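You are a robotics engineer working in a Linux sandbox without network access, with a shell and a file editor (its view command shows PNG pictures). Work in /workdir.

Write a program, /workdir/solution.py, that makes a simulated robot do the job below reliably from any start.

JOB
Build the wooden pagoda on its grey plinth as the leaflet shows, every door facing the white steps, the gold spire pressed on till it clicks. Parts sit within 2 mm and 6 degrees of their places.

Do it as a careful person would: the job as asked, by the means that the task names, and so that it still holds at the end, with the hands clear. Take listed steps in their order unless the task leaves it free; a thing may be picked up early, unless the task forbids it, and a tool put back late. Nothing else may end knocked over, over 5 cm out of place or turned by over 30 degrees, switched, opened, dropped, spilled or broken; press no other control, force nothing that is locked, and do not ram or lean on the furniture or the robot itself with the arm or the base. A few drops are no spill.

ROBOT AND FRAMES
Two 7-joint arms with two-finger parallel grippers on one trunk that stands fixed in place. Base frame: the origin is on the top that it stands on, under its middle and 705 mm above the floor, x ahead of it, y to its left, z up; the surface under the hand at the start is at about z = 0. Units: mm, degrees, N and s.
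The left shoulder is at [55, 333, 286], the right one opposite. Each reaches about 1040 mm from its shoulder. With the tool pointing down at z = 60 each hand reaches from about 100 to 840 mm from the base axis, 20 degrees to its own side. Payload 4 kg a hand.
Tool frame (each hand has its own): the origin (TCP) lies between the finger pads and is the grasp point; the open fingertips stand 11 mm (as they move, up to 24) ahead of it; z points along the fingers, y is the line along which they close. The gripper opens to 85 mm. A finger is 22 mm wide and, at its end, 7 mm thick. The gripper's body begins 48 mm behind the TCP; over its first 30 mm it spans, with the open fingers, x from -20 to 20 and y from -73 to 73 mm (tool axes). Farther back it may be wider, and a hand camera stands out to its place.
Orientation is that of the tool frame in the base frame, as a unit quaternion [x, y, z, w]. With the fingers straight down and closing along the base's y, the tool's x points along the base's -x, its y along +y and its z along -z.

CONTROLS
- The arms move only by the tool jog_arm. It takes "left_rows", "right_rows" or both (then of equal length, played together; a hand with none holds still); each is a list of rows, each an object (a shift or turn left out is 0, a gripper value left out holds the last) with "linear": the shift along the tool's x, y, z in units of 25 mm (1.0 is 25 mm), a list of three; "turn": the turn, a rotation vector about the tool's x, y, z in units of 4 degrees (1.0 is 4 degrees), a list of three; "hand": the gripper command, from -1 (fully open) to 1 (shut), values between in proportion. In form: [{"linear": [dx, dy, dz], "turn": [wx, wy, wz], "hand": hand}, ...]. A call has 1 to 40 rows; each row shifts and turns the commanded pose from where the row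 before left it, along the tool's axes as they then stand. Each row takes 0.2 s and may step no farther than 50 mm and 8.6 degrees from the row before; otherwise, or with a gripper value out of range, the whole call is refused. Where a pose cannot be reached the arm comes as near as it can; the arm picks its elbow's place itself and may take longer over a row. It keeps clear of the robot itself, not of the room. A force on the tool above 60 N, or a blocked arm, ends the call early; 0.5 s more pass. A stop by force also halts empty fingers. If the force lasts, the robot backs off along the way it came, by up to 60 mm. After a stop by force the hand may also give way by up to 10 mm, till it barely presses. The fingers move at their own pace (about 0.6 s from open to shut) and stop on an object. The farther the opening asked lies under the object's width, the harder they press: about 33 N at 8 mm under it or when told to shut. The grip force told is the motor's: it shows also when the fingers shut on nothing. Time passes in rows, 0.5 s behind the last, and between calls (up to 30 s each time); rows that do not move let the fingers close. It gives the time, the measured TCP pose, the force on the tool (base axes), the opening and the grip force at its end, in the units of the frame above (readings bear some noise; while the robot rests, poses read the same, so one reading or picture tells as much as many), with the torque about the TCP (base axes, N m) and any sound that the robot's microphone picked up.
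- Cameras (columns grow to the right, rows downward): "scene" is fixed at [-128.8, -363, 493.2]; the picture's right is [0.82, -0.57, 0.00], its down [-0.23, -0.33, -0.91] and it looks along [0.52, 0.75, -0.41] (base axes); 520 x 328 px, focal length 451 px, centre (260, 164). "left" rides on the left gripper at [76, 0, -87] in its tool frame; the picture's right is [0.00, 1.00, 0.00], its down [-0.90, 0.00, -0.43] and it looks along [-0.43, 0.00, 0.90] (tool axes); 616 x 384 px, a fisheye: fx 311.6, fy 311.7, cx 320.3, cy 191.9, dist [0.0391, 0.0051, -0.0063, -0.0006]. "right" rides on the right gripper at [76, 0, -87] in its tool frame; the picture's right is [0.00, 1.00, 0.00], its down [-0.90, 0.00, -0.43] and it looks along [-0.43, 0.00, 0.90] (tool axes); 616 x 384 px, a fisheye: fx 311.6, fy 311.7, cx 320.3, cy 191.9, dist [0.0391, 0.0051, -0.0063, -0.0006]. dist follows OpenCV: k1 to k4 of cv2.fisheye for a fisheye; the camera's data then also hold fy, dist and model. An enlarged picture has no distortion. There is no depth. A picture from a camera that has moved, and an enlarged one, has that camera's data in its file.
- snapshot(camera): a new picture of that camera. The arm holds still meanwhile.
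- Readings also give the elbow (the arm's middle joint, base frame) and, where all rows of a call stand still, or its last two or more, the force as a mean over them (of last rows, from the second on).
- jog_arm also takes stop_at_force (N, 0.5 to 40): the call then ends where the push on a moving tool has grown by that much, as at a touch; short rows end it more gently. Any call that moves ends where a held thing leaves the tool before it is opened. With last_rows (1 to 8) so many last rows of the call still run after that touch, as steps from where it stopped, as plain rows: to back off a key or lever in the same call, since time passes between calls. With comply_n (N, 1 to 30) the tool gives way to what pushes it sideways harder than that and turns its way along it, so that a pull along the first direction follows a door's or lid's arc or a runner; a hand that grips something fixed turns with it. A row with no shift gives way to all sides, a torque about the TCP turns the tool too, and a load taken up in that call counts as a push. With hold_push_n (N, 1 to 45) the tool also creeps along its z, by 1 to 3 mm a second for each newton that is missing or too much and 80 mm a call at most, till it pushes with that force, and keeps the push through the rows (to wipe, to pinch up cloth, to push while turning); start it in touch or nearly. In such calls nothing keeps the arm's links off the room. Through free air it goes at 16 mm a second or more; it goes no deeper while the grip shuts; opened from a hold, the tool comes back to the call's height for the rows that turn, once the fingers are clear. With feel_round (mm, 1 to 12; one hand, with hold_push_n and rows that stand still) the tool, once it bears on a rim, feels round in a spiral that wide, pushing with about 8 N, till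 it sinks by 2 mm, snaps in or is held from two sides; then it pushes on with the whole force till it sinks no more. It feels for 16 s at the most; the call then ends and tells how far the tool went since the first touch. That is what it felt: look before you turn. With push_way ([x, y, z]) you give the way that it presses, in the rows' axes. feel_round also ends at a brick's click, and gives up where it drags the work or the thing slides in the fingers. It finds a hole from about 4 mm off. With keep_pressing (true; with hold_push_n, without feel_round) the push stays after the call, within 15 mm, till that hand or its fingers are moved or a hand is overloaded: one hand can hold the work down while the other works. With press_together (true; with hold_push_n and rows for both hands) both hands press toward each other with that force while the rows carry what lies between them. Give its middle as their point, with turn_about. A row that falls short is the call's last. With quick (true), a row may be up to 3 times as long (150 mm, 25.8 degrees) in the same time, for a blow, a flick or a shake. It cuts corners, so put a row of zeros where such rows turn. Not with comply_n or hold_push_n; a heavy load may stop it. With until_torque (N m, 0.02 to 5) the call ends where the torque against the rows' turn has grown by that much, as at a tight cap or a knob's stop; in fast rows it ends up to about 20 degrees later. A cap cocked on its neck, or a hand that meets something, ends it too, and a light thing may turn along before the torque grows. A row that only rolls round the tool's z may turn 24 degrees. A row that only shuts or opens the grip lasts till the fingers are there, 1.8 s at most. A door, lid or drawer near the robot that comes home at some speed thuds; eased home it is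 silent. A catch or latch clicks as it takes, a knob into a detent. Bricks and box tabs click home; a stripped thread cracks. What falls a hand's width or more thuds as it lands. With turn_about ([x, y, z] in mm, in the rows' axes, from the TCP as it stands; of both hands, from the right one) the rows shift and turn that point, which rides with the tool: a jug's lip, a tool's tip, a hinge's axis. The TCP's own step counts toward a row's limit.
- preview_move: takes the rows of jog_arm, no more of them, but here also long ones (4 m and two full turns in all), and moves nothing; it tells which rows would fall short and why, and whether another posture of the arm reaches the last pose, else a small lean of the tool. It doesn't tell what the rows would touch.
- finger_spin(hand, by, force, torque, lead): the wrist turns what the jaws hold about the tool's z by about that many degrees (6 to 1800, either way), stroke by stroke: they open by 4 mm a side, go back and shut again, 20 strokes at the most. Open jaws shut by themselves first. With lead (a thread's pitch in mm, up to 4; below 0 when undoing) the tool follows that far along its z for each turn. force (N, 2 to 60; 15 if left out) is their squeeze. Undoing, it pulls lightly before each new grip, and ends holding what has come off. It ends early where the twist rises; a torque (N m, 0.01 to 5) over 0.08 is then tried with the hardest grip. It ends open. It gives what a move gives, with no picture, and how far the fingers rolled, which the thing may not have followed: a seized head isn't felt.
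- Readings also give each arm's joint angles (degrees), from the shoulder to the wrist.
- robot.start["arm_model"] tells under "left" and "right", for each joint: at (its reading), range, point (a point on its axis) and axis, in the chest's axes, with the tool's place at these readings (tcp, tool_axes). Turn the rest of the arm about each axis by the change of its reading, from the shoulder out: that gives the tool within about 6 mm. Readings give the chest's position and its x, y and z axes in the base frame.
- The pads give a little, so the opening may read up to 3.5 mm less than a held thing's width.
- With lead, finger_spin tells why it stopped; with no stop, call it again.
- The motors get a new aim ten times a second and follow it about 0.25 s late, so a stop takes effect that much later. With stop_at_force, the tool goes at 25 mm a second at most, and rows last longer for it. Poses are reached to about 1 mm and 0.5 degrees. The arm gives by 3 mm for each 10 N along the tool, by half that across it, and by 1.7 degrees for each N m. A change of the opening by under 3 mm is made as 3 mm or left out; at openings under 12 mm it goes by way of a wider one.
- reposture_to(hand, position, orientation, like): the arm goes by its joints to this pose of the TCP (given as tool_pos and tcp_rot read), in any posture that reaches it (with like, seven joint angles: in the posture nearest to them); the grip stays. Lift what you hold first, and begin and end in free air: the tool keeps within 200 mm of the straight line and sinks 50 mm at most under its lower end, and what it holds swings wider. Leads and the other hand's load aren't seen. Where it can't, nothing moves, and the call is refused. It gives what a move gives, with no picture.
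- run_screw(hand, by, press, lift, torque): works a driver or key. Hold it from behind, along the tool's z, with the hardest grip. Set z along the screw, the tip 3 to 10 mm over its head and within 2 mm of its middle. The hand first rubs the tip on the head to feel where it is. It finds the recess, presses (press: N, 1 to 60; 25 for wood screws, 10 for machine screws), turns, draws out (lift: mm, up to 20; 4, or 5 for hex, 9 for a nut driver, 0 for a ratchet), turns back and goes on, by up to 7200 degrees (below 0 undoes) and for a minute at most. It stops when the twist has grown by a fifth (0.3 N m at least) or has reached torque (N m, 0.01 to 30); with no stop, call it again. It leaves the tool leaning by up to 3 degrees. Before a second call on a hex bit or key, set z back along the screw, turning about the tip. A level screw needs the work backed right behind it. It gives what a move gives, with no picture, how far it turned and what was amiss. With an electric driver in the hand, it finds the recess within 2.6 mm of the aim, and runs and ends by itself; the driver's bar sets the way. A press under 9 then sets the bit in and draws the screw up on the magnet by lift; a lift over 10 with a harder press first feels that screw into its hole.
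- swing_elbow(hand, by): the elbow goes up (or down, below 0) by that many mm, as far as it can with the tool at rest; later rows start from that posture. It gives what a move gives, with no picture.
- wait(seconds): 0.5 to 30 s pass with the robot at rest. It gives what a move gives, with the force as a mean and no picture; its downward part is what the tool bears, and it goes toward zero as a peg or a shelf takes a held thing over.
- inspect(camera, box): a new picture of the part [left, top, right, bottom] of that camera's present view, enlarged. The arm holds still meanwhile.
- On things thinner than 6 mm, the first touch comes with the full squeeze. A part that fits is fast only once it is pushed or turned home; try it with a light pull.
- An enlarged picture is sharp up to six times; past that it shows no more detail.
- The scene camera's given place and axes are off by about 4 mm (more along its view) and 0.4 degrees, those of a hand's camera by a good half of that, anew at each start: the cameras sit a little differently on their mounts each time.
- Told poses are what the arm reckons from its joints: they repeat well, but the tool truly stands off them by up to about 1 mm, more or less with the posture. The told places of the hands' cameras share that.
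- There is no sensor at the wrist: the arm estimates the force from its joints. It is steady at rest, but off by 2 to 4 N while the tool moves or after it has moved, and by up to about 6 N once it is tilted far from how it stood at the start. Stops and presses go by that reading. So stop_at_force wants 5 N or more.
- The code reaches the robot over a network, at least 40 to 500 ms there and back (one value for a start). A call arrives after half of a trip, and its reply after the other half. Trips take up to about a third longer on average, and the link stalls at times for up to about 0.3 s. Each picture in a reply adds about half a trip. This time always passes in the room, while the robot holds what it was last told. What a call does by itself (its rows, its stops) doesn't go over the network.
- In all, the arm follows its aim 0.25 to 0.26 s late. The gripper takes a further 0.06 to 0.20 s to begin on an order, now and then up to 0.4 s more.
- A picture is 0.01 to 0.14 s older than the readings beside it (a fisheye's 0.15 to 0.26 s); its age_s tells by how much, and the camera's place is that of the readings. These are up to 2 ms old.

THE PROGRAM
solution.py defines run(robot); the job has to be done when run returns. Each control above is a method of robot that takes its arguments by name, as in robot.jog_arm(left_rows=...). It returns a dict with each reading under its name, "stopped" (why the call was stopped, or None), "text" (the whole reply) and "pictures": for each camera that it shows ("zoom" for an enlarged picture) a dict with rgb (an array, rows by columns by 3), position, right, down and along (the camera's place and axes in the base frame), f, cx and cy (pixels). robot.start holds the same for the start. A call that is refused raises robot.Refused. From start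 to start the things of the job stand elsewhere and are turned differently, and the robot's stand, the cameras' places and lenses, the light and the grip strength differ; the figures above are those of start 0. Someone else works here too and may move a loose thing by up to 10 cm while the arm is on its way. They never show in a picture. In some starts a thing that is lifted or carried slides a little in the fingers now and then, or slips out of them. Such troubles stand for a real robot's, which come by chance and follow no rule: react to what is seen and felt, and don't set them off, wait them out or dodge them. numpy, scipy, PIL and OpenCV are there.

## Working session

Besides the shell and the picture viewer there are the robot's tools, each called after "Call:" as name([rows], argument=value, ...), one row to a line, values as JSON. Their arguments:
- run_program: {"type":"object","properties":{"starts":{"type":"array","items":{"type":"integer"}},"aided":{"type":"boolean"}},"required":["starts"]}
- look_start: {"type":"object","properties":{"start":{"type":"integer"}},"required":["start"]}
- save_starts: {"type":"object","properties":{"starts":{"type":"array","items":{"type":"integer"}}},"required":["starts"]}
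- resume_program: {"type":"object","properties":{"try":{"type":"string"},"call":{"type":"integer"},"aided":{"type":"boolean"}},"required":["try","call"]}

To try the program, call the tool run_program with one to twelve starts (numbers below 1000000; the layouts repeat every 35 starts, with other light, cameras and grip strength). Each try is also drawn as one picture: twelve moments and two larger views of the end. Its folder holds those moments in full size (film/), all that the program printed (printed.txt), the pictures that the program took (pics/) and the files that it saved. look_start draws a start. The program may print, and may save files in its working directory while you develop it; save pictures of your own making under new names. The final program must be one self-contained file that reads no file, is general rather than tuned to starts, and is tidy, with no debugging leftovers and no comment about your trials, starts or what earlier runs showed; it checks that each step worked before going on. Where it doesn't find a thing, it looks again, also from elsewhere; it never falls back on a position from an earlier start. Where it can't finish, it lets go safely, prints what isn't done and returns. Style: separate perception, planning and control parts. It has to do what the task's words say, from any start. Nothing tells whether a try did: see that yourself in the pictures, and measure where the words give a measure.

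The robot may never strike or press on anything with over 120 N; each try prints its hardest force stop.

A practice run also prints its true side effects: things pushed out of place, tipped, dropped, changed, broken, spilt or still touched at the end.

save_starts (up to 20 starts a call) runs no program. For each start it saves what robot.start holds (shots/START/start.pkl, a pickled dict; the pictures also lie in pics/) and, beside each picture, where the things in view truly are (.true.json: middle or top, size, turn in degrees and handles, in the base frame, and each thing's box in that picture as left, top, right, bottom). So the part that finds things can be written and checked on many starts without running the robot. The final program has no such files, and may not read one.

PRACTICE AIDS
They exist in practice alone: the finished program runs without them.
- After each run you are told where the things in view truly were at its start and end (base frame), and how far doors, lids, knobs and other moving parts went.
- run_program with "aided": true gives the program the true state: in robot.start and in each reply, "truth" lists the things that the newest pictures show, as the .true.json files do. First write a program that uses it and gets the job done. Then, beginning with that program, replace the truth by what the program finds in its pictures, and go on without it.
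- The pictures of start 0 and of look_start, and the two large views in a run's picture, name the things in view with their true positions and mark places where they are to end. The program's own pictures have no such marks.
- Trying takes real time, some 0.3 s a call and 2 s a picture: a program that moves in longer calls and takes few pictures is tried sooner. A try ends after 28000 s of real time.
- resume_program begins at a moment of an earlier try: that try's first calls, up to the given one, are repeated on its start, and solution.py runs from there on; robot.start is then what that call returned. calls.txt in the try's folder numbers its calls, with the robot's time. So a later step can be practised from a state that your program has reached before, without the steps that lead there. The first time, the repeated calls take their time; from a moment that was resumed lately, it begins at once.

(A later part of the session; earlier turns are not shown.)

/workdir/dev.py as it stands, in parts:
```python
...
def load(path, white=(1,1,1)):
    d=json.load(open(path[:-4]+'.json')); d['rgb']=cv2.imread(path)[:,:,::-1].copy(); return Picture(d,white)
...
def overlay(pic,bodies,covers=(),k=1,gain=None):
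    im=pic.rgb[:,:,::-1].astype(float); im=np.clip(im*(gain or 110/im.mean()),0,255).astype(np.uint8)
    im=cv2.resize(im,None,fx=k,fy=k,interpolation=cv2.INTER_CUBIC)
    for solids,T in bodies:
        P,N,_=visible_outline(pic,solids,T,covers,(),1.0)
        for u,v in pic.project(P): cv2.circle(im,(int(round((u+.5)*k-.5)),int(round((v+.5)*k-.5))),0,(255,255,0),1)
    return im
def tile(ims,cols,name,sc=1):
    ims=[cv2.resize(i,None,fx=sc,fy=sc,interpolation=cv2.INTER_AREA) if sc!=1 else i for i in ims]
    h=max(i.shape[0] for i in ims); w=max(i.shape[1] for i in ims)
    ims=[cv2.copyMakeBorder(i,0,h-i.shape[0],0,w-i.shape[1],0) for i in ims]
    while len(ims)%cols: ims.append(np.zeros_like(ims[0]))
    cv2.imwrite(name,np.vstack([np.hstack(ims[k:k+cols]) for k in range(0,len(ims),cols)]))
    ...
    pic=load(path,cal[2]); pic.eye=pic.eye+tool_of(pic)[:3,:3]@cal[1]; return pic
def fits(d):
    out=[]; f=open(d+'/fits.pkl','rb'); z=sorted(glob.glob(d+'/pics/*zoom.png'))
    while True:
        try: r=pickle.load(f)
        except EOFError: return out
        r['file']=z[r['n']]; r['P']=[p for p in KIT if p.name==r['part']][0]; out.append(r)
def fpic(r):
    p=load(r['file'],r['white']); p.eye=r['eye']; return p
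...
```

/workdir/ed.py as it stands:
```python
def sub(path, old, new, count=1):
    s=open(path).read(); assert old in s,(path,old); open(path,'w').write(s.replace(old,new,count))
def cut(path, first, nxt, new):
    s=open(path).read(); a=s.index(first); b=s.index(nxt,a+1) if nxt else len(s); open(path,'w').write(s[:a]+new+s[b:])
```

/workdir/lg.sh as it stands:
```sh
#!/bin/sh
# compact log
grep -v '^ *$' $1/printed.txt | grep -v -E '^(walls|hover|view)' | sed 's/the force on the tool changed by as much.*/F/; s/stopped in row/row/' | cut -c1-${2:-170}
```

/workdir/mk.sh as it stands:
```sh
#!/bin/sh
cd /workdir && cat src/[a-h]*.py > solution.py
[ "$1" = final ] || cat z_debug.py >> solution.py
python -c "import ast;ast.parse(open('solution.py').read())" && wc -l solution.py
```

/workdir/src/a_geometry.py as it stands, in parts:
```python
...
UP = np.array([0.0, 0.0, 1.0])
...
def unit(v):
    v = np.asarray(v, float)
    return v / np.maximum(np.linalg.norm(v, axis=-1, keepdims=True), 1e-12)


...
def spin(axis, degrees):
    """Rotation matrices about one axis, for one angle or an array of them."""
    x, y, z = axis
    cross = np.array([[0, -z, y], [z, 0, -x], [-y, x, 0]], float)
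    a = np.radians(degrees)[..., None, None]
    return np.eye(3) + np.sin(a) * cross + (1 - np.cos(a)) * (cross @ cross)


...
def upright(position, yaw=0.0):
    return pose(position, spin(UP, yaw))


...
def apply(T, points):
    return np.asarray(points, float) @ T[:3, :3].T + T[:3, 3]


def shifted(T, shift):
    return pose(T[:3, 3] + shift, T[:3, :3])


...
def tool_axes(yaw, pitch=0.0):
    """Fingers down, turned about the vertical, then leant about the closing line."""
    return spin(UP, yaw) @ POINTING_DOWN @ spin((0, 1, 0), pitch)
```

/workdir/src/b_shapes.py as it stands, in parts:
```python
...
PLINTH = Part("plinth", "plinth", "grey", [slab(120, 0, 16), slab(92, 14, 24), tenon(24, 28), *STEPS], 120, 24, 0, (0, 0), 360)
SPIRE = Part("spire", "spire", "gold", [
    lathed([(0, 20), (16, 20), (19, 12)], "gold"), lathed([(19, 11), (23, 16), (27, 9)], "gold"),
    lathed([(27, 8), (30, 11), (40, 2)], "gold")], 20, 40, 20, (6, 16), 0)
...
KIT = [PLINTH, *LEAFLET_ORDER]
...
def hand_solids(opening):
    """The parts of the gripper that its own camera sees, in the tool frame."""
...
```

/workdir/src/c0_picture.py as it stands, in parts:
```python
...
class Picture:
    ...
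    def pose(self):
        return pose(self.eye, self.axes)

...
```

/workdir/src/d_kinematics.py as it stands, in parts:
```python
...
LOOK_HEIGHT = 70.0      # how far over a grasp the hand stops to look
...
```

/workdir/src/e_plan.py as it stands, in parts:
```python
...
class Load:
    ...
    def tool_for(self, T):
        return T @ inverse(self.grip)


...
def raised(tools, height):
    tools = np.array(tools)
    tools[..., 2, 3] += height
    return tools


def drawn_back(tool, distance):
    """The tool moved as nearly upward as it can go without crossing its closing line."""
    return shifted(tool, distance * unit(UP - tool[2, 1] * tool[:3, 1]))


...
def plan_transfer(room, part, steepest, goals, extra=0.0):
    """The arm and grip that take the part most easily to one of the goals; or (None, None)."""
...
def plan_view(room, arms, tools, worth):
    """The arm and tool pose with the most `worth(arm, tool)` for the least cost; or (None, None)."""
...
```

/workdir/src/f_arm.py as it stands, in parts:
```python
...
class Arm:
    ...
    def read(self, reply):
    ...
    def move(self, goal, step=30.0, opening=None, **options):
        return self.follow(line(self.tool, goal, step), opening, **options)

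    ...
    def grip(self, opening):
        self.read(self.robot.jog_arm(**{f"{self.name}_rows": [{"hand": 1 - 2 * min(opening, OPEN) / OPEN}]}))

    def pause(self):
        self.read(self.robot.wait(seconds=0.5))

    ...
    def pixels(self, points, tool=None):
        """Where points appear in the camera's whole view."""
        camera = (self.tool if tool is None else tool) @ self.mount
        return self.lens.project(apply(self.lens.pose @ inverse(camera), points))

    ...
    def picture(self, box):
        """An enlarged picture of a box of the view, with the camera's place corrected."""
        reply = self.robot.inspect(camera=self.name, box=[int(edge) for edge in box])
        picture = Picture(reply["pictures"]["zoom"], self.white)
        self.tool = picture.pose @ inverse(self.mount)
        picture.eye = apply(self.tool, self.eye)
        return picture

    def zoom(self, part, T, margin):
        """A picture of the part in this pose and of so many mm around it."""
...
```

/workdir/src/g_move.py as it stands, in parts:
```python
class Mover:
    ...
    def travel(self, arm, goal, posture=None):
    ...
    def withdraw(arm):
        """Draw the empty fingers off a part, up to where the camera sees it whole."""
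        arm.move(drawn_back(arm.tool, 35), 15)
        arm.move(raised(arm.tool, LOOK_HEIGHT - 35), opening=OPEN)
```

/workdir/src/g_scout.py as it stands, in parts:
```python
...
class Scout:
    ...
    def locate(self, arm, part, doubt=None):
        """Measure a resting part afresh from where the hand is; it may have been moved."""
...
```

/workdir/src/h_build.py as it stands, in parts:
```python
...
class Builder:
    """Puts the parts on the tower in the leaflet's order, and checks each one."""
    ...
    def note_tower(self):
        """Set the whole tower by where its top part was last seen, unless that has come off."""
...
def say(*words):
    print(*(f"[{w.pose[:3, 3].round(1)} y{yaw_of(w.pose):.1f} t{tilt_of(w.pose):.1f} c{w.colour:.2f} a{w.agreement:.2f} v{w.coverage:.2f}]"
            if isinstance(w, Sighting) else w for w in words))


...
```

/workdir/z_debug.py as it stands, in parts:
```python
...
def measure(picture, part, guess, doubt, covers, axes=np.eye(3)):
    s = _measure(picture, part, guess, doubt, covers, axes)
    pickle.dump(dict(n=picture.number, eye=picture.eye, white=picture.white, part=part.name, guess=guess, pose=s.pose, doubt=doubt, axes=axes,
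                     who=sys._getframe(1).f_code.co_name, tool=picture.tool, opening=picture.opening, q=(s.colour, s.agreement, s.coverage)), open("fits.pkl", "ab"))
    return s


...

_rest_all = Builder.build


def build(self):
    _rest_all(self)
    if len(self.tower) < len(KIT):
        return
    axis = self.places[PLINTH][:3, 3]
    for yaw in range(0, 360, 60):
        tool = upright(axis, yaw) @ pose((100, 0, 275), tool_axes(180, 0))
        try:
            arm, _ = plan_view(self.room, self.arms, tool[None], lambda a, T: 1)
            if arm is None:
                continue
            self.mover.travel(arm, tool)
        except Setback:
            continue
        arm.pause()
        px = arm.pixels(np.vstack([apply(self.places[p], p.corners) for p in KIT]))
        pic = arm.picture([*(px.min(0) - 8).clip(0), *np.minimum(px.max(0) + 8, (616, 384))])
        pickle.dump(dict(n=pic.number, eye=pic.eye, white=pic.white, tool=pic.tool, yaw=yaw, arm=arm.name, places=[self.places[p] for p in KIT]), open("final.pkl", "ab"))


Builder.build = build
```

View /workdir/v.png

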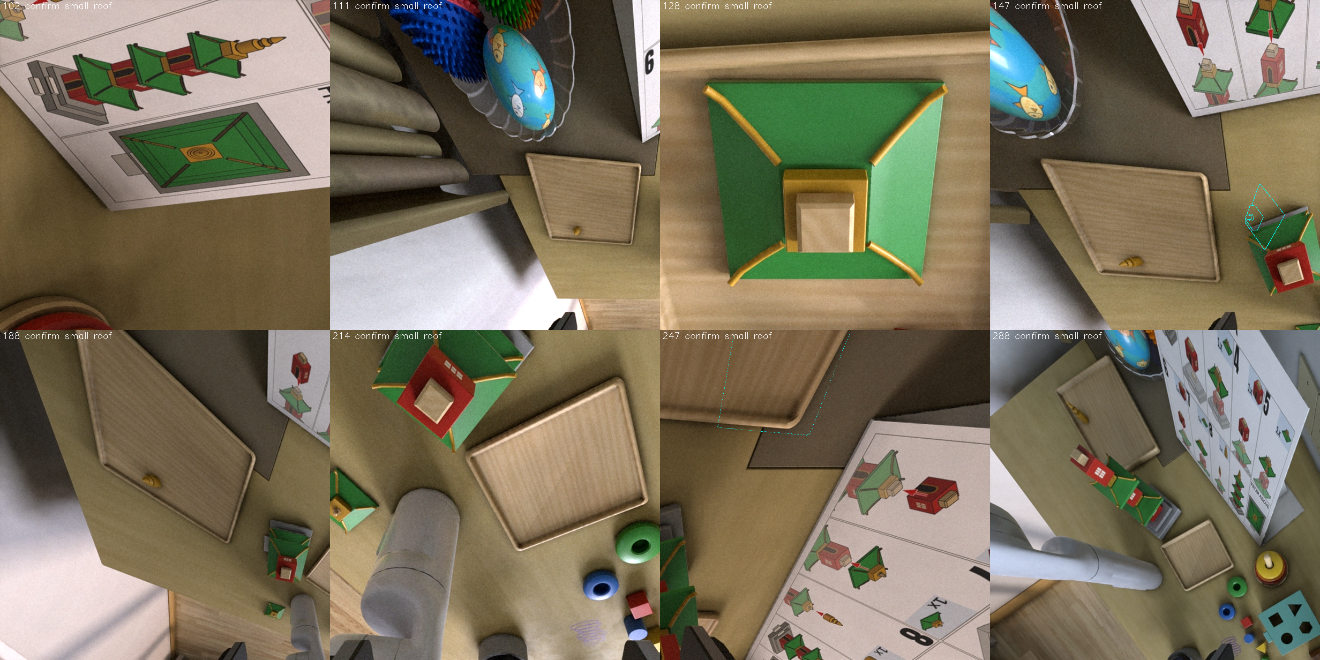

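```bash
cd /workdir && python - <<'E'
from ed import *
sub('dev.py',"z=sorted(glob.glob(d+'/pics/*zoom.png'))\n    while","z=zooms(d)\n    while")
sub('dev.py',"def fits(d):","def zooms(d): return sorted(glob.glob(d+'/pics/*zoom.png'),key=lambda f:int(os.path.basename(f).split('_')[0]))\ndef recs(f):\n    f=open(f,'rb')\n    while True:\n        try: yield pickle.load(f)\n        except EOFError: return\ndef fits(d):")
E
cat > t12.py <<'E'
from dev import *
ims=[]
for d in sys.argv[1:]:
    if not os.path.exists(d+'/final.pkl'): continue
    z=zooms(d); A=[]; print(d)
    for r in recs(d+'/final.pkl'):
        r['file']=z[r['n']]; pic=fpic(r); P=list(r['places']); Q=[0]*8
        for k in range(7,-1,-1):
            covers=[(hand_solids(85),r['tool'])]+[(p.solids+p.extras,T) for j,(p,T) in enumerate(zip(KIT,P)) if j!=k]
            s=measure(pic,KIT[k],P[k],(3,3,0.01,0.01,0.01,3),covers); P[k]=s.pose; Q[k]=s
        off=np.array([T[:2,3] for T in P]); off-=off[0]; A.append(off)
        if '-v' in sys.argv: print(r['yaw'],r['arm'][0],' '.join(f'{o[0]:4.1f},{o[1]:4.1f}({s.agreement:.1f})' for o,s in zip(off,Q)))
        ims.append(cv2.resize(overlay(pic,[(p.solids,T) for p,T in zip(KIT,P)][::2]),(300,300)))
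    print('mean',len(A),' '.join(f'{o[0]:4.1f},{o[1]:4.1f}     ' for o in np.mean(A,0)), 'max',np.linalg.norm(np.mean(A,0),axis=1).max().round(1))
tile(ims[:10],5,'v.png')
E
python t12.py runs/019_start* -v
```

```text
runs/019_start10
0 r  0.0, 0.0(0.9) -1.0, 1.6(0.0)  0.2, 1.2(0.9) -1.0, 1.6(0.0)  0.3, 0.9(0.8) -0.1, 0.6(0.9)  0.2, 1.0(0.7)  1.2, 0.9(0.8)
60 r  0.0, 0.0(0.9) -0.6, 1.9(0.0) -0.0, 0.2(0.9) -0.6, 1.9(0.0)  0.1, 0.9(0.8)  0.7, 5.7(0.3) -0.0, 1.8(0.6) -0.2, 2.1(0.9)
120 r  0.0, 0.0(1.0) -0.6, 3.0(0.0) -0.2, 1.2(0.9) -0.6, 3.0(0.0) -1.3, 1.8(0.9) -1.5, 1.9(0.9) -1.7, 2.5(0.7) -2.1, 3.5(0.8)
180 l  0.0, 0.0(0.9) -1.8, 0.6(0.0) -0.7,-0.3(0.9) -1.8, 0.6(0.0) -1.5, 0.4(0.9) -2.2, 0.8(1.0) -2.8, 1.1(0.7) -3.4, 0.5(0.9)
240 l  0.0, 0.0(0.9) -0.4, 1.1(0.0) -0.4,-0.0(0.9) -0.4, 1.1(0.0) -1.1, 0.1(0.8) -9.2,-3.7(0.1) -2.2,-0.7(0.8) -2.1,-0.6(0.8)
300 l  0.0, 0.0(0.9)  0.5, 2.0(0.0) -0.4,-0.5(0.9)  0.5, 2.0(0.0) -1.1, 2.5(0.8) -0.6, 0.3(0.9) -0.4, 0.1(0.7) -0.7,-0.2(0.9)
mean 6  0.0, 0.0      -0.6, 1.7      -0.3, 0.3      -0.6, 1.7      -0.8, 1.1      -2.1, 0.9      -1.2, 1.0      -1.2, 1.0      max 2.3
runs/019_start14
0 l  0.0, 0.0(0.9)  0.8, 0.8(0.0)  0.9, 0.2(0.9)  0.8, 0.8(0.0)  0.8,-0.0(0.8)  1.8, 1.0(0.9)  1.7, 0.8(0.7)  3.1, 0.2(0.8)
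60 l  0.0, 0.0(1.0)  0.9,-0.2(0.0)  0.3, 1.1(0.8)  0.9,-0.2(0.0)  1.4, 1.1(1.0)  0.5, 1.1(0.8)  0.7, 0.9(0.7)  1.4, 2.2(0.8)
120 l  0.0, 0.0(0.9)  1.5,-1.4(0.0)  0.2, 0.2(0.9)  1.5,-1.4(0.0) -0.3,-0.1(0.8)  0.5, 1.5(1.0)  0.2, 0.9(0.6) -1.2, 1.7(0.8)
240 l  0.0, 0.0(1.0)  2.8, 0.2(0.0)  0.8,-0.5(0.8)  2.8, 0.2(0.0)  0.6,-0.6(0.7)  0.6,-0.9(0.8)  0.3,-1.7(0.6)  0.1,-2.2(0.9)
300 l  0.0, 0.0(0.8)  2.2, 1.6(0.0)  0.9, 0.6(0.9)  2.2, 1.6(0.0)  1.4, 0.2(0.8)  1.6,-1.0(1.0)  1.8,-0.2(0.5)  2.9,-2.3(0.9)
mean 5  0.0, 0.0       1.6, 0.2       0.6, 0.3       1.6, 0.2       0.8, 0.1       1.0, 0.4       1.0, 0.1       1.3,-0.1      max 1.7
runs/019_start15
0 l  0.0, 0.0(0.9) -0.8, 0.1(0.0) -0.7, 0.7(0.8) -0.8, 0.1(0.0) -1.2, 0.1(0.7)  0.6,-0.7(0.9)  0.5,-1.1(0.5)  2.3,-0.1(0.8)
60 l  0.0, 0.0(0.9) -0.4, 0.1(0.0) -0.4, 0.0(0.9) -0.4, 0.1(0.0) -0.2, 0.1(0.8) -1.2, 2.3(0.8) -0.8, 1.3(0.6)  0.7, 2.9(0.7)
120 l  0.0, 0.0(0.9) -0.4, 0.4(0.0) -1.0, 0.7(1.0) -0.4, 0.4(0.0) -1.8, 1.0(0.7) -1.3, 1.2(0.8) -0.9, 1.3(0.7) -2.7, 3.1(0.8)
240 l  0.0, 0.0(0.9) -0.9, 0.4(0.0) -1.2, 0.6(0.9) -0.9, 0.4(0.0) -1.6,-0.0(0.8) -1.8,-0.9(1.0) -1.8,-1.6(0.6) -2.6,-1.6(0.8)
300 l  0.0, 0.0(0.9) -0.8, 0.1(0.0)  0.5,-0.1(1.0) -0.8, 0.1(0.0) -0.1,-0.1(0.6) -0.8,-0.8(0.9) -0.4,-1.8(0.5) -0.3,-2.3(0.9)
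mean 5  0.0, 0.0      -0.7, 0.2      -0.6, 0.4      -0.7, 0.2      -1.0, 0.2      -0.9, 0.2      -0.7,-0.4      -0.5, 0.4      max 1.0
runs/019_start30
0 l  0.0, 0.0(0.9) -0.1, 0.3(0.0)  0.8, 1.0(1.0) -0.1, 0.3(0.0)  1.2, 0.1(0.7)  1.2,-0.2(0.8)  1.0,-1.2(0.6)  3.1,-1.2(0.8)
60 l  0.0, 0.0(0.8)  0.5,-0.3(0.0)  0.4, 0.7(0.9)  0.5,-0.3(0.0)  0.4, 0.4(0.8)  1.9, 0.6(0.9)  2.0, 0.2(0.5)  2.0, 2.2(0.8)
120 l  0.0, 0.0(0.8)  1.6,-0.2(0.0)  0.6, 0.8(0.9)  1.6,-0.2(0.0)  1.0, 0.7(0.7) -0.6, 1.0(0.9)  0.6, 0.7(0.5) -1.0, 2.6(0.8)
180 l  0.0, 0.0(0.9)  2.1, 0.5(0.0)  0.0, 1.1(0.9)  2.1, 0.5(0.0)  0.1, 0.9(0.7)  2.0, 0.2(0.5) -1.3, 0.4(0.6) -2.7, 0.2(0.9)
300 l  0.0, 0.0(0.9)  0.1, 2.0(0.0)  0.1,-0.2(0.9)  0.1, 2.0(0.0)  0.4,-0.4(0.8) -7.1,-1.1(0.7)  0.4,-1.0(0.5)  0.1,-1.6(0.8)
mean 5  0.0, 0.0       0.8, 0.5       0.4, 0.7       0.8, 0.5       0.6, 0.3      -0.5, 0.1       0.5,-0.2       0.3, 0.4      max 0.9
runs/019_start9
0 l  0.0, 0.0(0.9)  1.6,-1.0(0.0)  0.9,-0.9(0.9)  8.7, 4.9(0.6)  1.8,-1.5(0.7)  2.0,-1.5(0.8)  2.5,-1.7(0.6)  4.2,-1.6(0.8)
60 l  0.0, 0.0(0.9)  1.4,-1.3(0.0)  0.1,-0.0(0.9)  1.4,-1.3(0.0)  0.3,-0.2(0.8)  2.2,-0.3(0.9)  2.4,-0.2(0.6)  2.7, 1.6(0.8)
120 l  0.0, 0.0(0.9)  2.4,-1.8(0.0)  0.4, 0.1(0.9)  2.4,-1.8(0.0)  1.4,-0.1(0.8) -0.1,-0.3(0.9)  1.2,-0.5(0.6) -0.3, 1.2(0.7)
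240 l  0.0, 0.0(0.8)  2.9,-1.3(0.0)  0.5,-0.9(0.9)  2.9,-1.3(0.0)  0.6,-1.5(0.8)  0.6,-2.1(1.0)  0.0,-3.2(0.6)  0.2,-3.1(0.9)
300 l  0.0, 0.0(0.9)  2.1,-0.8(0.0)  0.1,-1.0(0.9)  2.1,-0.8(0.0)  1.1,-0.7(0.7)  1.9,-2.0(1.0)  2.6,-2.3(0.5)  2.5,-4.2(0.8)
mean 5  0.0, 0.0       2.1,-1.2       0.4,-0.5       3.5,-0.1       1.0,-0.8       1.3,-1.2       1.7,-1.6       1.9,-1.2      max 3.5
```

```bash
cd /workdir && for s in 9 10 14; do echo == $s; awk '/^plan/{printf "\n%s %s: ", $4, $6} /^view/{v=1;next} /^located/&&v{printf "top %s | ", substr($0,index($0,"[["),19); v=0; w=1; next} /^lowered/{printf "low %s | ", substr($0,index($0,"["),19)} /^centred/{c=substr($0,9)} /^located/&&w{printf "c %s after %s", c, substr($0,index($0,"[["),19); w=0; c=""}' runs/019_start$s/printed.txt | sed 's/  */ /g'; echo; done
```

```text
== 9

left -7: top [[307.2 362.4 -0.3 | low [-1.09 -0.09 6.74] | c [-0.3 -0.1 0.1] after [[307.6 362.4 23.1
left 0: top [[308.6 362.2 22.3 | low [-1.1 -0.41 7.65] | c [-0.2 -0.2 0.1] after [[309.6 362.6 56.5
left -7: top [[309.9 363. 57.1 | low [-1.37 0.33 6.92] | c [-0.2 -0.1 -0.1] after [[308.9 363.3 82.3
left 0: top [[309.1 363.4 83.3 | low [-0.02 -0.65 -0.02] | c [ 0.1 -0.1 0.5] after [[310.3 363.1 116.9
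left 0: top [[309.8 362.5 116.9 | low [0.04 0.69 6.8 ] st | c [ 0.1 0.1 -1.6] after [[310.2 362.2 142.5
left 0: top [[310.8 362.5 143.2 | low [-1.21 -0.14 0.04] | c [ 0.3 -0.1 -0.6] after [[310.5 362.4 176.7
lean : top [[310.8 362.4 176.9 | low [-0.43 0.16 2.09] | c [ 0. 0. -0.4] after [[311.1 362. 207.9
== 10

right 0: top [[226.7 -83.2 -0.3 | low [ 0.97 -0.5 -0.36] | c [-0.1 -0. -0.5] after [[226.8 -83.2 22. 
right 0: top [[227.4 -82.5 23. | low [-0.32 -0.07 7.68] | c after [[227.7 -81.5 57. 
left 0: top [[226.5 -82.1 57.1 | low [ 0.77 0.04 -0.08] | c [ 0.2 0. -0.1] after [[225.6 -82.2 82.7
left 0: top [[226. -82.3 83.5 | low [ 0.99 0.33 -0.56] | c [-0. 0.4 -0.3] after [[225.7 -82.5 117.6
left 0: top [[226.2 -82.1 117.3 | low [ 0.47 -0.67 6.37] | c [-0. 0.1 0.1] after [[226.3 -81.9 143. 
left 0: top [[225.5 -82.4 143.2 | low [ 0.63 -0.04 -0.36] | c [-0.3 0.1 -0.3] after [[224.6 -82.8 177.3
lean : top [[225.7 -82.2 177.5 | low [0.31 0.59 2.08] st | c [-0.2 0.1 -0.7] after [[225.7 -81. 207.5
== 14

left -21: 
left 0: top [[259. 484.9 6.6 | c after [[228.8 594.6 3.6
left -21: top [[232.6 533.8 8.6 | 
left -28: c after [[231.6 533.7 9.7top [[239.8 385.5 -0.8 | low [-0.69 -0.65 0.47] | c [-0.2 0.1 -0.5] after [[240.1 386.4 22.1
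left -14: top [[240.6 386.1 22.5 | low [-0.23 0.71 0.4 ] | c [ 0.1 -0.5 0.3] after [[240.6 386. 56.3
left -21: top [[239.8 386.5 56.5 | low [-0.29 -0.24 0.8 ] | c after [[239.9 386.9 81.9
left 0: 
left 0: top [[240.9 387.9 83.2 | low [ 0.02 -1.03 -0.03] | c [ 0.1 0. -0. ] after [[240.7 387. 116.1
left -7: top [[240.7 387.2 116.8 | low [ 0.34 -0.36 0.01] | c [ 0.1 -0.4 0.5] after [[241. 387.4 142.1
left 0: top [[241.3 386.8 143.2 | low [-0.75 0.06 -0.04] | c [ 0.2 -0.3 -0.3] after [[241.1 386.4 176.5
lean : top [[241.5 387. 176.7 | low [0.59 0.61 2.37] st | c [-0.2 -0.4 0.1] after [[241.6 386.2 207.3
```

```bash
cd /workdir && for s in 9 10 30 15; do echo == $s; grep -E "^(hover|lowered|felt|centred)" runs/019_start$s/printed.txt | sed 's/stopped.*//' | awk '/^hover/{printf "\n"} {printf "%s | ", $0}' | sed 's/ error//; s/lowered [a-z]* [a-z]*/low/; s/centred/c/g; s/  */ /g'; done; grep -h -A0 "feel\|sank\|drag" runs/019_start*/printed.txt | cut -c1-260 | head
```

```text
== 9

hover [-1.17 -0.81 11.72] | low [-1.09 -0.09 6.74] | felt [-1.43 0.21 -0.67] | c [-1.1 0.1 -0.4] | c [-0.3 -0.1 0.1] | 
hover [-1.3 -0.21 11.75] | low [-1.1 -0.41 7.65] | felt [0.06 1.76 0.65] | c [ 0.2 1.6 -0.8] | c [-0.5 1.1 -0.5] | c [-0.2 -0.2 0.1] | 
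hover [-0.6 0.57 11.9 ] | low [-1.37 0.33 6.92] | felt [-1.9 0.27 -0.1 ] | c [-0.2 -0.1 -0.1] | 
hover [-0.63 -0.05 12.19] | low [-0.02 -0.65 -0.02] | c [ 0.2 0.5 -0. ] | c [ 0.3 0.5 -0. ] | c [-0.2 -1. -0.5] | c [ 0.1 -0.1 0.5] | 
hover [-0.16 0.29 11.3 ] | low [0.04 0.69 6.8 ] | felt [ 0.04 -0.62 0.5 ] | c [ 0.1 0.1 -1.6] | 
hover [-0.41 0.06 11.74] | low [-1.21 -0.14 0.04] | c [ 0.3 -0.1 -0.6] | 
hover [-0.68 0.44 11.9 ] | low[-0.43 0.16 2.09] | c [ 0. 0. -0.4] | == 10

hover [ 0.12 -0.21 11.95] | low [ 0.97 -0.5 -0.36] | c [-0.1 -0. -0.5] | 
hover [-0.42 0.33 12.08] | low [-0.32 -0.07 7.68] | felt [-0.28 -0.06 0.28] | 
hover [ 0.17 0.14 11.32] | low [ 0.77 0.04 -0.08] | c [ 0.2 0. -0.1] | 
hover [ 0.49 -0.67 11.94] | low [ 0.99 0.33 -0.56] | c [-0. 0.4 -0.3] | 
hover [-0.03 -0.37 11.97] | low [ 0.47 -0.67 6.37] | felt [ 0.54 -0.76 -0.93] | c [-0. -0.6 0.2] | c [-0. 0.1 0.1] | 
hover [ 0.65 0.08 12.14] | low [ 0.63 -0.04 -0.36] | c [-0.3 0.1 -0.3] | 
hover [-0.53 0.2 12.58] | low[0.31 0.59 2.08] | c [-0.2 0.1 -0.7] | == 30

hover [-0.51 0.12 12.24] | low [ 0.08 -0.48 -0.16] | c [-0.2 -0.2 -0.6] | 
hover [ 0.39 0.72 11.7 ] | low [0.19 0.92 8. ] | felt [-0.55 0.22 0.01] | c [-0.4 -0.9 -0.2] | c [0.5 0.2 0.3] | c [0.3 0. 0.3] | 
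hover [-0.12 0.02 11.79] | low [-0.52 -0.3 -0.43] | c [0.3 0.2 0.4] | 
hover [-0.4 -1.02 11.34] | low [ 0.13 -0.26 -0.27] | 
hover [-1.17 0.3 11.61] | low [-0.31 -0.34 0.36] | c [ 0.3 0.2 -0.5] | 
hover [-0.77 0.72 11.88] | low [0.18 0.58 6.08] | felt [ 0.43 1.15 -0.52] | c [ 1. 0.2 -0.8] | c [ 0.5 0.2 -0.7] | c [-1. -0.9 -0.5] | c [-0.5 -0.5 -0.6] | c [0.2 0.7 0.3] | 
hover [-0.03 0.44 11.16] | low[0.24 0.19 1.76] | c [-0.5 -0.4 -0.7] | c [-0. 0.1 -0.3] | == 15

hover [ 0.09 0.9 11.7 ] | low [ 0.89 0.2 -0.6 ] | c [ 0.3 0.2 -0.4] | 
hover [ 0.61 0.46 11.57] | low [ 0.73 -0.17 0.17] | c [-0.2 0.3 -0.3] | 
hover [ 0.99 1.17 12.29] | low [-0.15 0.16 -0.38] | 
hover [ 0.62 0.48 11.99] | low [ 0.6 0.34 -0.31] | c [-0.1 -0.5 -0.1] | c [ 0. 0.9 -0.1] | c [-0.6 -0.6 0.5] | c [ 0. 0.6 -0.9] | c [ 0.8 -0.2 0.4] | 
hover [ 0.17 0.85 11.67] | low [ 0.03 0.1 -0.32] | 
hover [-0.02 0.41 12.14] | low [ 0.66 0.27 -0.16] | c [ 0.2 -0.5 -0. ] | c [-0.1 1. -0.2] | c [-0.7 0.3 -0.3] | c [ 0.3 -0.5 0.4] | c [ 0.4 -0.5 0.2] | 
hover [ 0.4 0.18 11.88] | low[0.86 0.49 2.08] | c [ 0. -0.7 -0.7] | c [-0.4 0.5 0.3] | c [ 0. 0. -0.4] |   reply 121.5 None stopped in row 9 (right hand): it sank and bears again, or is held from two sides; the commanded pose is now the measured one
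--
  reply 240.3 None stopped in row 10 (left hand): it sank and bears again, or is held from two sides; the commanded pose is now the measured one
--
  reply 200.6 None stopped in row 10 (left hand): it sank and bears again, or is held from two sides; the commanded pose is now the measured one
--
  reply 114.7 None stopped in row 10 (left hand): it sank and bears again, or is held from two sides; the commanded pose is now the measured one
--
  reply 71.5 None stopped in row 10 (left hand): it sank and bears again, or is held from two sides; the commanded pose is now the measured one
--
```

```bash
cd /workdir && cat > t12.py <<'E'
from dev import *
for d in sys.argv[1:]:
    if not os.path.exists(d+'/final.pkl'): continue
    z=zooms(d); print(d); R=list(recs(d+'/final.pkl'))
    for stage in sorted({r.get('stage',0) for r in R}):
      A=[];L=[]
      for r in R:
        if r.get('stage',0)!=stage: continue
        r['file']=z[r['n']]; pic=fpic(r); P=[raised(T,-r['places'][0][2,3]-0.7) for T in r['places']]; Q={}
        for k in (6,4,2,0):
            covers=[(hand_solids(85),r['tool'])]+[(p.solids+p.extras,T) for j,(p,T) in enumerate(zip(KIT,P)) if j!=k]
            s=measure(pic,KIT[k],P[k],(3,3,1.5,0.01,0.01,3),covers); P[k]=s.pose; Q[k]=s
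        off=np.array([P[k][:3,3] for k in (0,2,4,6)]); zz=off[:,2]-[0,58,118,178]; off=off[1:,:2]-off[0,:2]; A.append(off)
        L.append(unit(np.cross(UP,pic.eye-P[0][:3,3]))[:2])
        if '-v' in sys.argv: print(r['yaw'],r['arm'][0],' '.join(f'{o[0]:4.1f},{o[1]:4.1f}({Q[k].agreement:.1f})' for o,k in zip(off,(2,4,6))),zz)
      A=np.array(A);L=np.array(L)
      lat=np.linalg.lstsq(L,np.einsum('vki,vi->vk',A,L),rcond=None)[0].T
      print(stage,'mean',len(A),A.mean(0).ravel().round(1),'lateral',lat.ravel().round(1),'top',np.linalg.norm(lat[-1]).round(1),'scatter',A.std(0)[-1].round(1))
E
python t12.py runs/019_start* -v
```

```text
runs/019_start10
0 r -1.0, 0.8(1.0) -0.6, 0.7(1.0) -1.6, 1.0(1.0) [ 0.18 -2.42 -0.67 -1.04]
60 r -0.3,-0.2(1.0) -0.4, 0.6(0.9) -1.3, 0.6(1.0) [-0.55 -1.64 -1.06 -0.99]
120 r -0.1, 0.5(1.0) -0.7, 1.1(0.9) -0.9, 1.2(1.0) [-0.07 -1.76 -0.67 -1.1 ]
180 l -0.0,-0.1(1.0)  0.3, 0.1(1.0) -0.1, 0.3(1.0) [ 0.68 -1.09 -2.23 -2.06]
240 l -0.3, 0.2(1.0) -0.7, 0.8(1.0) -1.0, 1.2(1.0) [-1.59 -1.39 -1.86 -1.5 ]
300 l -0.5, 0.2(1.0) -1.2, 0.9(1.0) -1.8, 1.3(1.0) [ 0.04 -1.48 -1.56 -1.18]
0 mean 6 [-0.4  0.2 -0.6  0.7 -1.1  0.9] lateral [-0.2  0.3 -0.7  0.4 -1.1  0.7] top 1.4 scatter [0.5 0.4]
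runs/019_start14
0 l  0.4, 0.3(1.0) -0.8, 0.3(1.0) -0.7,-0.0(1.0) [-0.22 -1.18 -2.84 -2.08]
60 l  0.2, 0.5(1.0)  1.0, 1.1(0.9) -0.2,-0.5(1.0) [-0.29 -1.54 -0.1  -1.68]
120 l  0.6,-0.5(1.0)  0.4,-1.1(1.0)  0.9,-2.0(0.9) [-1.38 -3.04 -2.86 -2.84]
240 l  0.9, 0.3(1.0)  0.9, 0.5(1.0)  1.6, 0.4(0.9) [-0.51 -2.24 -1.98 -2.28]
300 l  0.5, 1.2(1.0)  1.0, 0.8(1.0)  0.8, 1.4(1.0) [-1.41 -3.02 -1.68 -2.57]
0 mean 5 [ 0.5  0.4  0.5  0.3  0.4 -0.2] lateral [ 0.6  0.4  0.6  0.3  0.7 -0. ] top 0.7 scatter [0.8 1.1]
runs/019_start15
0 l -1.8, 0.5(1.0) -2.0, 0.5(1.0) -2.0,-0.1(1.0) [-0.71 -3.16 -2.75 -1.68]
60 l -1.0,-0.7(1.0) -1.2,-1.2(1.0) -1.3,-1.1(0.9) [-0.43 -2.48 -2.6  -1.56]
120 l -0.0,-0.1(1.0) -1.1, 0.2(1.0) -0.8,-1.0(0.9) [-0.01 -2.43 -1.26 -1.79]
240 l -0.5, 1.4(1.0) -1.2, 0.7(1.0) -1.7, 0.1(1.0) [-0.55 -2.91 -1.21 -0.75]
300 l -0.6, 0.6(1.0) -1.3, 1.0(1.0) -1.9, 0.9(0.9) [-0.03 -2.37 -2.13 -2.39]
0 mean 5 [-0.8  0.3 -1.4  0.3 -1.5 -0.2] lateral [-0.6  0.6 -1.   0.4 -1.3 -0.1] top 1.3 scatter [0.5 0.7]
runs/019_start30
0 l -0.1, 0.5(1.0)  0.2,-0.1(1.0) -1.0,-0.5(1.0) [-0.36 -2.19 -1.45 -1.74]
60 l  0.2, 0.1(1.0) -0.2,-1.1(1.0) -0.7,-1.9(1.0) [-0.91 -2.23 -3.17 -2.56]
120 l  0.9, 0.3(1.0)  1.4,-0.4(1.0)  1.5,-1.2(1.0) [-1.9  -2.31 -2.69 -2.66]
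180 l  0.9, 0.8(1.0)  1.2, 0.6(0.9)  1.4, 0.5(1.0) [-0.46 -2.08 -1.87 -2.01]
300 l -0.1, 0.5(1.0)  0.0, 0.3(1.0) -1.4, 1.1(0.9) [-1.23 -2.5  -1.65 -2.49]
0 mean 5 [ 0.3  0.4  0.5 -0.1 -0.  -0.4] lateral [ 0.3  0.6  0.6  0.3  0.2 -0.1] top 0.2 scatter [1.2 1.1]
runs/019_start9
0 l -0.2,-0.1(1.0)  0.1,-0.8(1.0)  0.3,-1.4(1.0) [ 0.09 -2.22 -1.96 -1.57]
60 l -0.1,-0.7(1.0) -0.5,-2.1(0.9) -0.1,-2.8(0.9) [-0.8  -2.23 -3.87 -2.78]
120 l  0.5,-0.5(1.0)  1.2,-1.0(0.9)  2.1,-2.7(1.0) [-1.18 -1.99 -2.18 -2.7 ]
240 l  0.7,-0.3(1.0)  1.0,-0.8(1.0)  1.8,-0.8(1.0) [-1.32 -2.11 -1.6  -1.85]
300 l -0.2,-0.2(1.0) -0.5, 0.3(1.0)  0.1,-0.5(0.9) [-0.89 -2.47 -3.61 -2.21]
0 mean 5 [ 0.1 -0.4  0.3 -0.9  0.9 -1.6] lateral [ 0.3 -0.3  0.6 -0.8  1.1 -1.4] top 1.8 scatter [0.9 1. ]
```

```bash
cd /workdir && python - <<'E'
s=open('z_debug.py').read()
s=s[:s.index('_rest_all = Builder.build')]+'''_rest_all = Builder.build


def inspect_tower(self, stage=0):
    axis = self.places[PLINTH][:3, 3]
    for yaw in range(0, 360, 60):
        tool = upright(axis, yaw) @ pose((100, 0, 275), tool_axes(180, 0))
        try:
            arm, _ = plan_view(self.room, self.arms, tool[None], lambda a, T: 1)
            if arm is None:
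                continue
            self.mover.travel(arm, tool)
        except Setback:
            continue
        arm.pause()
        px = arm.pixels(np.vstack([apply(self.places[p], p.corners) for p in KIT]))
        pic = arm.picture([*(px.min(0) - 8).clip(0), *np.minimum(px.max(0) + 8, (616, 384))])
        pickle.dump(dict(stage=stage, n=pic.number, eye=pic.eye, white=pic.white, tool=pic.tool, yaw=yaw, arm=arm.name, places=[self.places[p] for p in KIT]), open("final.pkl", "ab"))


def build(self):
    _rest_all(self)
    if len(self.tower) < len(KIT):
        return
    inspect_tower(self)
    for stage, d in enumerate(SHIFTS):
        arm, load = plan_transfer(self.room, SPIRE, 0, [self.places[SPIRE]])
        self.mover.travel(arm, raised(load.tool_for(self.places[SPIRE]), LOOK_HEIGHT))
        T = self.scout.locate(arm, SPIRE)
        goal = load.tool_for(T)
        arm.move(drawn_back(goal, 40), opening=36)
        arm.move(goal, 4, stop_at_force=8)
        arm.grip(0)
        start = arm.tool
        arm.move(shifted(arm.tool, spin(UP, self.front) @ d), 1)
        say("shifted", (arm.tool - start)[:3, 3], self.front)
        arm.grip(36)
        self.mover.withdraw(arm)
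        self.scout.locate(arm, SPIRE)
        self.note_tower()
        inspect_tower(self, stage + 1)


SHIFTS = [(3.5, 3.5, 1), (-5, -5, 1), (1.5, 1.5, 1)]
Builder.build = build
'''
open('z_debug.py','w').write(s)
E
./mk.sh
```

```text
1717 solution.py
```

Call:
run_program(starts=[9,10])

```text
start 9: the program ran to its end; ended at 487 s after 309 calls; force stops 0; side effects: none; picture: runs/020_start9/film.png
truly, at the start (base frame, mm): pagoda plinth middle [306.0, 367.0, 17.0], turned -180.0 degrees; large pagoda storey middle [232.0, 561.0, 28.0], turned -1.0 degrees; large pagoda roof middle [294.0, 692.0, 24.0], turned -75.0 degrees; medium pagoda storey middle [279.0, 229.0, 28.0], turned -171.0 degrees; medium pagoda roof middle [379.0, 191.0, 24.0], turned -92.0 degrees; small pagoda storey middle [280.0, 145.0, 28.0], turned -103.0 degrees; small pagoda roof middle [332.0, 567.0, 24.0], turned -73.0 degrees; pagoda spire middle [203.0, 652.0, 26.0], turned -81.0 degrees; yellow stacking ring middle [500.0, 25.0, 61.0], turned -90.0 degrees; orange stacking ring middle [500.0, 25.0, 43.0], turned -90.0 degrees; shape sorter lid middle [463.0, -165.0, 89.0], turned to -0.0 degrees (shut 0.0, open 115.0); green stacking ring middle [365.0, 35.0, 9.0], turned -90.0 degrees; red stacking ring middle [500.0, 25.0, 25.0], turned -90.0 degrees; ring stacker middle [500.0, 25.0, 72.0], turned -90.0 degrees; blue stacking ring middle [285.0, -20.0, 9.0], turned -90.0 degrees; leaflet middle [557.0, 322.0, 133.0], turned -92.0 degrees
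truly, at the end (base frame, mm): pagoda plinth middle [309.0, 367.0, 17.0], turned -180.0 degrees; large pagoda storey middle [309.0, 363.0, 46.0], turned -179.0 degrees; large pagoda roof middle [309.0, 363.0, 76.0], turned -89.0 degrees; medium pagoda storey middle [309.0, 363.0, 106.0], turned -180.0 degrees; medium pagoda roof middle [309.0, 363.0, 136.0], turned -90.0 degrees; small pagoda storey middle [309.0, 362.0, 166.0], turned -180.0 degrees; small pagoda roof middle [309.0, 362.0, 196.0], turned -90.0 degrees; pagoda spire middle [309.0, 362.0, 226.0], turned -145.0 degrees; leaflet middle [557.0, 322.0, 133.0], turned -92.0 degrees; wooden play tray middle [335.0, 190.0, 7.0], turned -89.0 degrees; yellow stacking ring middle [500.0, 25.0, 61.0], turned -90.0 degrees; green stacking ring middle [365.0, 35.0, 9.0], turned -90.0 degrees; orange stacking ring middle [500.0, 25.0, 43.0], turned -90.0 degrees; red stacking ring middle [500.0, 25.0, 25.0], turned -90.0 degrees; ring stacker middle [500.0, 25.0, 72.0], turned -90.0 degrees; blue stacking ring middle [285.0, -20.0, 9.0], turned -90.0 degrees
truly, parts that move: shape sorter lid turns from 0 (shut) to 115 (open) degrees: -0 at the start, -0 to -0 on the way, -0 at the end
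c0.95 a0.97 v1.00] change [-0.1  0.2 -0.2]
located spire [[310.6 362.  207.1] y-178.0 t0.2 c0.93 a0.97 v1.00] change [-0.5 -0.1 -0.1]
shifted [3.7 5.  1.5] -178.9253449699265
located spire [[310.5 362.4 206.8] y-178.5 t0.2 c0.92 a0.96 v1.00] change [-0.1  0.4 -0.3]
located spire [[310.8 362.7 206.9] y-177.6 t0.2 c0.94 a0.96 v1.00] change [0.3 0.4 0.1]
shifted [-2.  -1.6  1. ] -178.9253449699265
located spire [[310.  361.9 206.8] y-177.0 t0.2 c0.94 a0.96 v1.00] change [-0.8 -0.8 -0.1]
cpu 40

start 10: the program ran to its end; ended at 748 s after 497 calls; force stops 0; side effects: none; picture: runs/020_start10/film.png
truly, at the start (base frame, mm): pagoda plinth middle [232.0, -82.0, 17.0], turned 107.0 degrees; large pagoda storey middle [182.0, 113.0, 28.0], turned -9.0 degrees; large pagoda roof middle [261.0, 235.0, 24.0], turned -83.0 degrees; medium pagoda storey middle [226.0, -236.0, 28.0], turned -173.0 degrees; medium pagoda roof middle [325.0, -279.0, 24.0], turned -94.0 degrees; small pagoda storey middle [224.0, -320.0, 28.0], turned -105.0 degrees; small pagoda roof middle [282.0, 105.0, 24.0], turned -81.0 degrees; pagoda spire middle [166.0, 207.0, 26.0], turned -89.0 degrees; leaflet middle [513.0, -134.0, 133.0], turned -93.0 degrees; yellow stacking ring middle [450.0, -475.0, 61.0], turned -90.0 degrees; teal fish ball middle [428.0, 234.0, 52.0], turned -90.0 degrees; orange stacking ring middle [450.0, -475.0, 43.0], turned -90.0 degrees; green and orange spiky ball middle [529.0, 219.0, 59.0], turned 11.0 degrees; red stacking ring middle [450.0, -475.0, 25.0], turned -90.0 degrees; ring stacker middle [450.0, -475.0, 72.0], turned -90.0 degrees; wooden play tray middle [281.0, -277.0, 7.0], turned -91.0 degrees
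truly, at the end (base frame, mm): pagoda plinth middle [232.0, -82.0, 17.0], turned 107.0 degrees; large pagoda storey middle [354.0, -134.0, 22.0], turned -95.0 degrees; large pagoda roof middle [261.0, 235.0, 24.0], turned -83.0 degrees; medium pagoda storey middle [226.0, -236.0, 28.0], turned -173.0 degrees; medium pagoda roof middle [325.0, -279.0, 24.0], turned -94.0 degrees; small pagoda storey middle [224.0, -320.0, 28.0], turned -105.0 degrees; small pagoda roof middle [282.0, 105.0, 24.0], turned -81.0 degrees; pagoda spire middle [166.0, 207.0, 26.0], turned -89.0 degrees; leaflet middle [513.0, -134.0, 133.0], turned -93.0 degrees; wooden play tray middle [281.0, -277.0, 7.0], turned -91.0 degrees; curtain middle [482.0, 494.0, 681.0], its own corners [[750.0, 534.0, 9.0], [254.0, 388.0, 9.0], [290.0, 404.0, 1655.0], [743.0, 535.0, 1655.0]], 2% lying open; wooden play tray middle [231.0, 169.0, 7.0], turned -89.0 degrees; green stacking ring middle [315.0, -465.0, 9.0], turned -90.0 degrees; yellow stacking ring middle [450.0, -475.0, 61.0], turned -90.0 degrees; orange stacking ring middle [450.0, -475.0, 43.0], turned -90.0 degrees; red stacking ring middle [450.0, -475.0, 25.0], turned -90.0 degrees
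t0.1 c0.58 a0.87 v1.00] change [0.5 0.5 1.6] tool off [ 1.1  0.9 -0.3]
held large storey [[ 351.6 -132.8   38.5] y88.5 t1.3 c0.58 a0.90 v0.87] change [-1.   0.8 -0.1] [-0.  -1.3 -0.2]
  reply 742.3 None stopped in row 3 (right hand): the force on the tool changed by as much as was asked; the commanded pose now lies on the row's line, as far along as the tool got
first fit large storey [[ 354.3 -132.     4.5] y84.0 t11.1 c0.59 a0.75 v1.00]
SETBACK the large storey is not where it was
cpu 255
```

```bash
cd /workdir && python t12.py runs/020_start9; grep shifted runs/020_start9/printed.txt; ./lg.sh runs/020_start10 140 | grep -v '^lead' | head -60
```

```text
runs/020_start9
0 mean 5 [-0.  -0.6  0.2 -1.   0.5 -1.1] lateral [ 0.1 -0.6  0.5 -0.9  0.8 -1. ] top 1.3 scatter [1. 1.]
1 mean 5 [-0.1 -0.6 -0.  -0.9  0.4 -0.8] lateral [ 0.1 -0.6  0.2 -0.8  0.6 -0.6] top 0.9 scatter [0.9 1. ]
2 mean 5 [ 0.1 -0.2  0.1 -0.3  0.3 -0.5] lateral [ 0.3 -0.2  0.3 -0.1  0.5 -0.3] top 0.6 scatter [0.9 1. ]
3 mean 5 [ 0.1 -0.2 -0.2 -0.4 -0.4 -1.2] lateral [ 0.3 -0.2  0.1 -0.3 -0.2 -1. ] top 1.0 scatter [0.9 1. ]
shifted [-2.8 -3.4  1.5] -178.9253449699265
shifted [3.7 5.  1.5] -178.9253449699265
shifted [-2.  -1.6  1. ] -178.9253449699265
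left fingers 0.99 [-0.3 -0.  -2. ]
right fingers 0.98 [-1.3  0.3 -0.4]
located large storey [[180.2 113.5   4.7] y81.6 t0.1 c0.88 a1.00 v1.00] change [0.5 3.7 0.7]
plan large storey right lean 0
located large storey [[181.9 113.    5.1] y-8.5 t0.0 c0.98 a1.00 v1.00] change [ 1.7 -0.4  0.4]
before closing [[182.5 113.6   5.5] y-8.5 t0.0 c0.85 a1.00 v1.00] change [0.6 0.5 0.4] tool off [ 0.6  1.2 -0.5]
held large storey [[182.1 113.6  34.9] y-8.3 t0.1 c0.93 a1.00 v0.87] change [-0.8  0.8  0.3] [ 0.   0.1 -0.2]
  reply 77.3 None stopped (right hand): the held thing left the tool; the commanded pose is now the measured one
Setback: the large storey slipped out of the fingers.
confirm large storey [[ 350.2 -130.8   42.3] y-117.4 t179.6 c0.92 a0.99 v1.00]
Setback: no hand can take the large storey as it lies.
confirm large storey [[ 350.  -130.    42.4] y72.5 t179.8 c0.96 a0.99 v1.00]
Setback: no hand can take the large storey as it lies.
confirm large storey [[ 349.8 -129.6   37.6] y-72.1 t171.1 c0.97 a0.91 v1.00]
confirm large storey [[ 349.6 -129.2    8. ] y179.2 t1.5 c0.64 a0.84 v1.00]
located large storey [[ 350.7 -128.2    8.3] y179.3 t0.0 c0.61 a0.79 v1.00] change [1.  1.  0.3]
plan large storey left lean 0
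located large storey [[ 349.5 -130.     7.2] y-90.9 t0.9 c0.63 a0.86 v1.00] change [-1.2 -1.8 -1.1]
before closing [[ 349.9 -130.5    8.7] y-90.7 t0.1 c0.59 a0.91 v1.00] change [ 0.5 -0.5  1.4] tool off [-0.9 -0.6 -0.5]
held large storey [[ 349.9 -131.1   39.3] y-90.2 t1.3 c0.56 a0.93 v0.87] change [ 0.3 -0.1  0.8] [-0.2 -1.1 -0.4]
located plinth [[227.4 -83.   -0.3] y107.2 t0.2 c0.97 a0.86 v0.83] change [1.3 4.6 2.3]
held large storey [[297.6 -65.9  62. ] y107.3 t0.3 c0.56 a0.95 v0.87] change [ 0.1 -0.1  0. ] [0.2 0.2 0.2]
held large storey [[227.1 -83.4  43.8] y107.2 t0.2 c0.56 a0.93 v0.87] change [-0.1 -0.1  0.1] [ 0.1 -0.1  0.1]
  reply 224.7 None row 3 (left hand): F
lowered large storey [ 0.15 -0.42 18.01] row 3 (left hand): 
located plinth [[227.  -83.2  -0.3] y107.0 t0.7 c0.98 a0.89 v0.83] change [-0.4 -0.2 -0. ]
held large storey [[298.5 -60.7  64.1] y107.2 t0.2 c0.56 a0.96 v0.87] change [ 0.1  0.  -0.1] [-0.   0.1  0. ]
held large storey [[226.9 -83.8  44.6] y106.8 t0.3 c0.56 a0.95 v0.87] change [-0. -0.  0.] [ 0. -0.  0.]
  reply 235.7 None row 3 (left hand): F
lowered large storey [ 0.18 -1.32 18.  ] row 3 (left hand): 
located plinth [[227.  -83.   -0.3] y107.0 t0.7 c0.98 a0.89 v0.83] change [-0.   0.2  0.1]
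held large storey [[298.3 -60.5  64.3] y107.2 t0.2 c0.56 a0.96 v0.87] change [ 0.1  0.  -0.1] [-0. -0. -0.]
held large storey [[226.8 -83.4  43.8] y107.3 t0.4 c0.56 a0.95 v0.87] change [-0. -0.  0.] [ 0. -0.  0.]
  reply 246.7 None row 3 (left hand): F
lowered large storey [ 0.34  0.52 17.73] row 3 (left hand): 
located plinth [[227.  -83.3  -0.3] y107.1 t0.6 c0.98 a0.85 v0.83] change [ 0.  -0.3 -0. ]
held large storey [[298.1 -60.6  63.9] y107.3 t0.2 c0.56 a0.95 v0.87] change [ 0.   0.  -0.1] [-0. -0. -0.]
held large storey [[227.5 -83.5  43.7] y106.9 t0.4 c0.56 a0.93 v0.87] change [-0. -0.  0.] [ 0. -0.  0.]
  reply 257.5 None row 3 (left hand): F
lowered large storey [-0.44 -0.59 17.92] row 3 (left hand): 
aside large storey [ 349. -130.    7.] 179 0
held large storey [[ 348.3 -130.2   43. ] y179.1 t0.2 c0.57 a0.91 v0.93] change [ 0.2  0.1 -0.3] [-0.1  0.2 -0.1]
  reply 266.8 None row 8 (left hand): F
located large storey [[ 349.6 -130.8    8.1] y179.4 t0.5 c0.64 a0.86 v1.00] change [-1.  -0.3  0. ]
plan large storey left lean 0
located large storey [[ 349.  -131.7    6.9] y179.3 t0.4 c0.63 a0.85 v1.00] change [-0.5 -0.9 -1.2]
before closing [[ 349.5 -131.4    8.6] y179.2 t0.2 c0.59 a0.92 v1.00] change [0.4 0.3 1.6] tool off [-0.9 -1.2  1.1]
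held large storey [[ 348.4 -131.2   38.4] y179.8 t1.3 c0.56 a0.93 v0.87] change [ 0.  -0.5  0.6] [-0.4 -1.3 -0.6]
located plinth [[226.6 -83.   -0.4] y107.2 t0.0 c0.99 a0.95 v0.80] change [-0.4  0.3 -0.1]
held large storey [[193.8 -46.   64. ] y107.1 t0.2 c0.55 a0.88 v0.87] change [ 0.2 -0.2 -0.1] [0.3 0.2 0.3]
held large storey [[225.4 -82.9  44.4] y107.0 t0.4 c0.55 a0.90 v0.87] change [-0.  -0.1  0. ] [ 0.3 -0.   0.1]
  reply 303.2 None row 3 (left hand): F
lowered large storey [ 1.01 -0.13 17.92] row 3 (left hand): 
located plinth [[226.6 -82.9  -0.3] y107.1 t0.1 c0.99 a0.95 v0.80] change [-0.1  0.1  0.1]
held large storey [[193.5 -46.   63.9] y107.3 t0.5 c0.54 a0.88 v0.87] change [-0.   0.1 -0.1] [-0.2 -0.  -0.2]
held large storey [[224.9 -83.9  44.2] y107.3 t0.4 c0.55 a0.91 v0.90] change [-0.   0.1  0. ] [-0.1 -0.1 -0.1]
  reply 314.4 None row 3 (left hand): F
lowered large storey [ 0.15  0.09 17.79] row 3 (left hand): 
located plinth [[226.5 -82.9  -0.3] y107.2 t0.1 c0.99 a0.94 v0.80] change [-0.1 -0.1 -0. ]
held large storey [[192.9 -45.7  64.2] y107.3 t0.2 c0.55 a0.92 v0.87] change [ 0.  -0.  -0.1] [ 0. -0. -0.]
```

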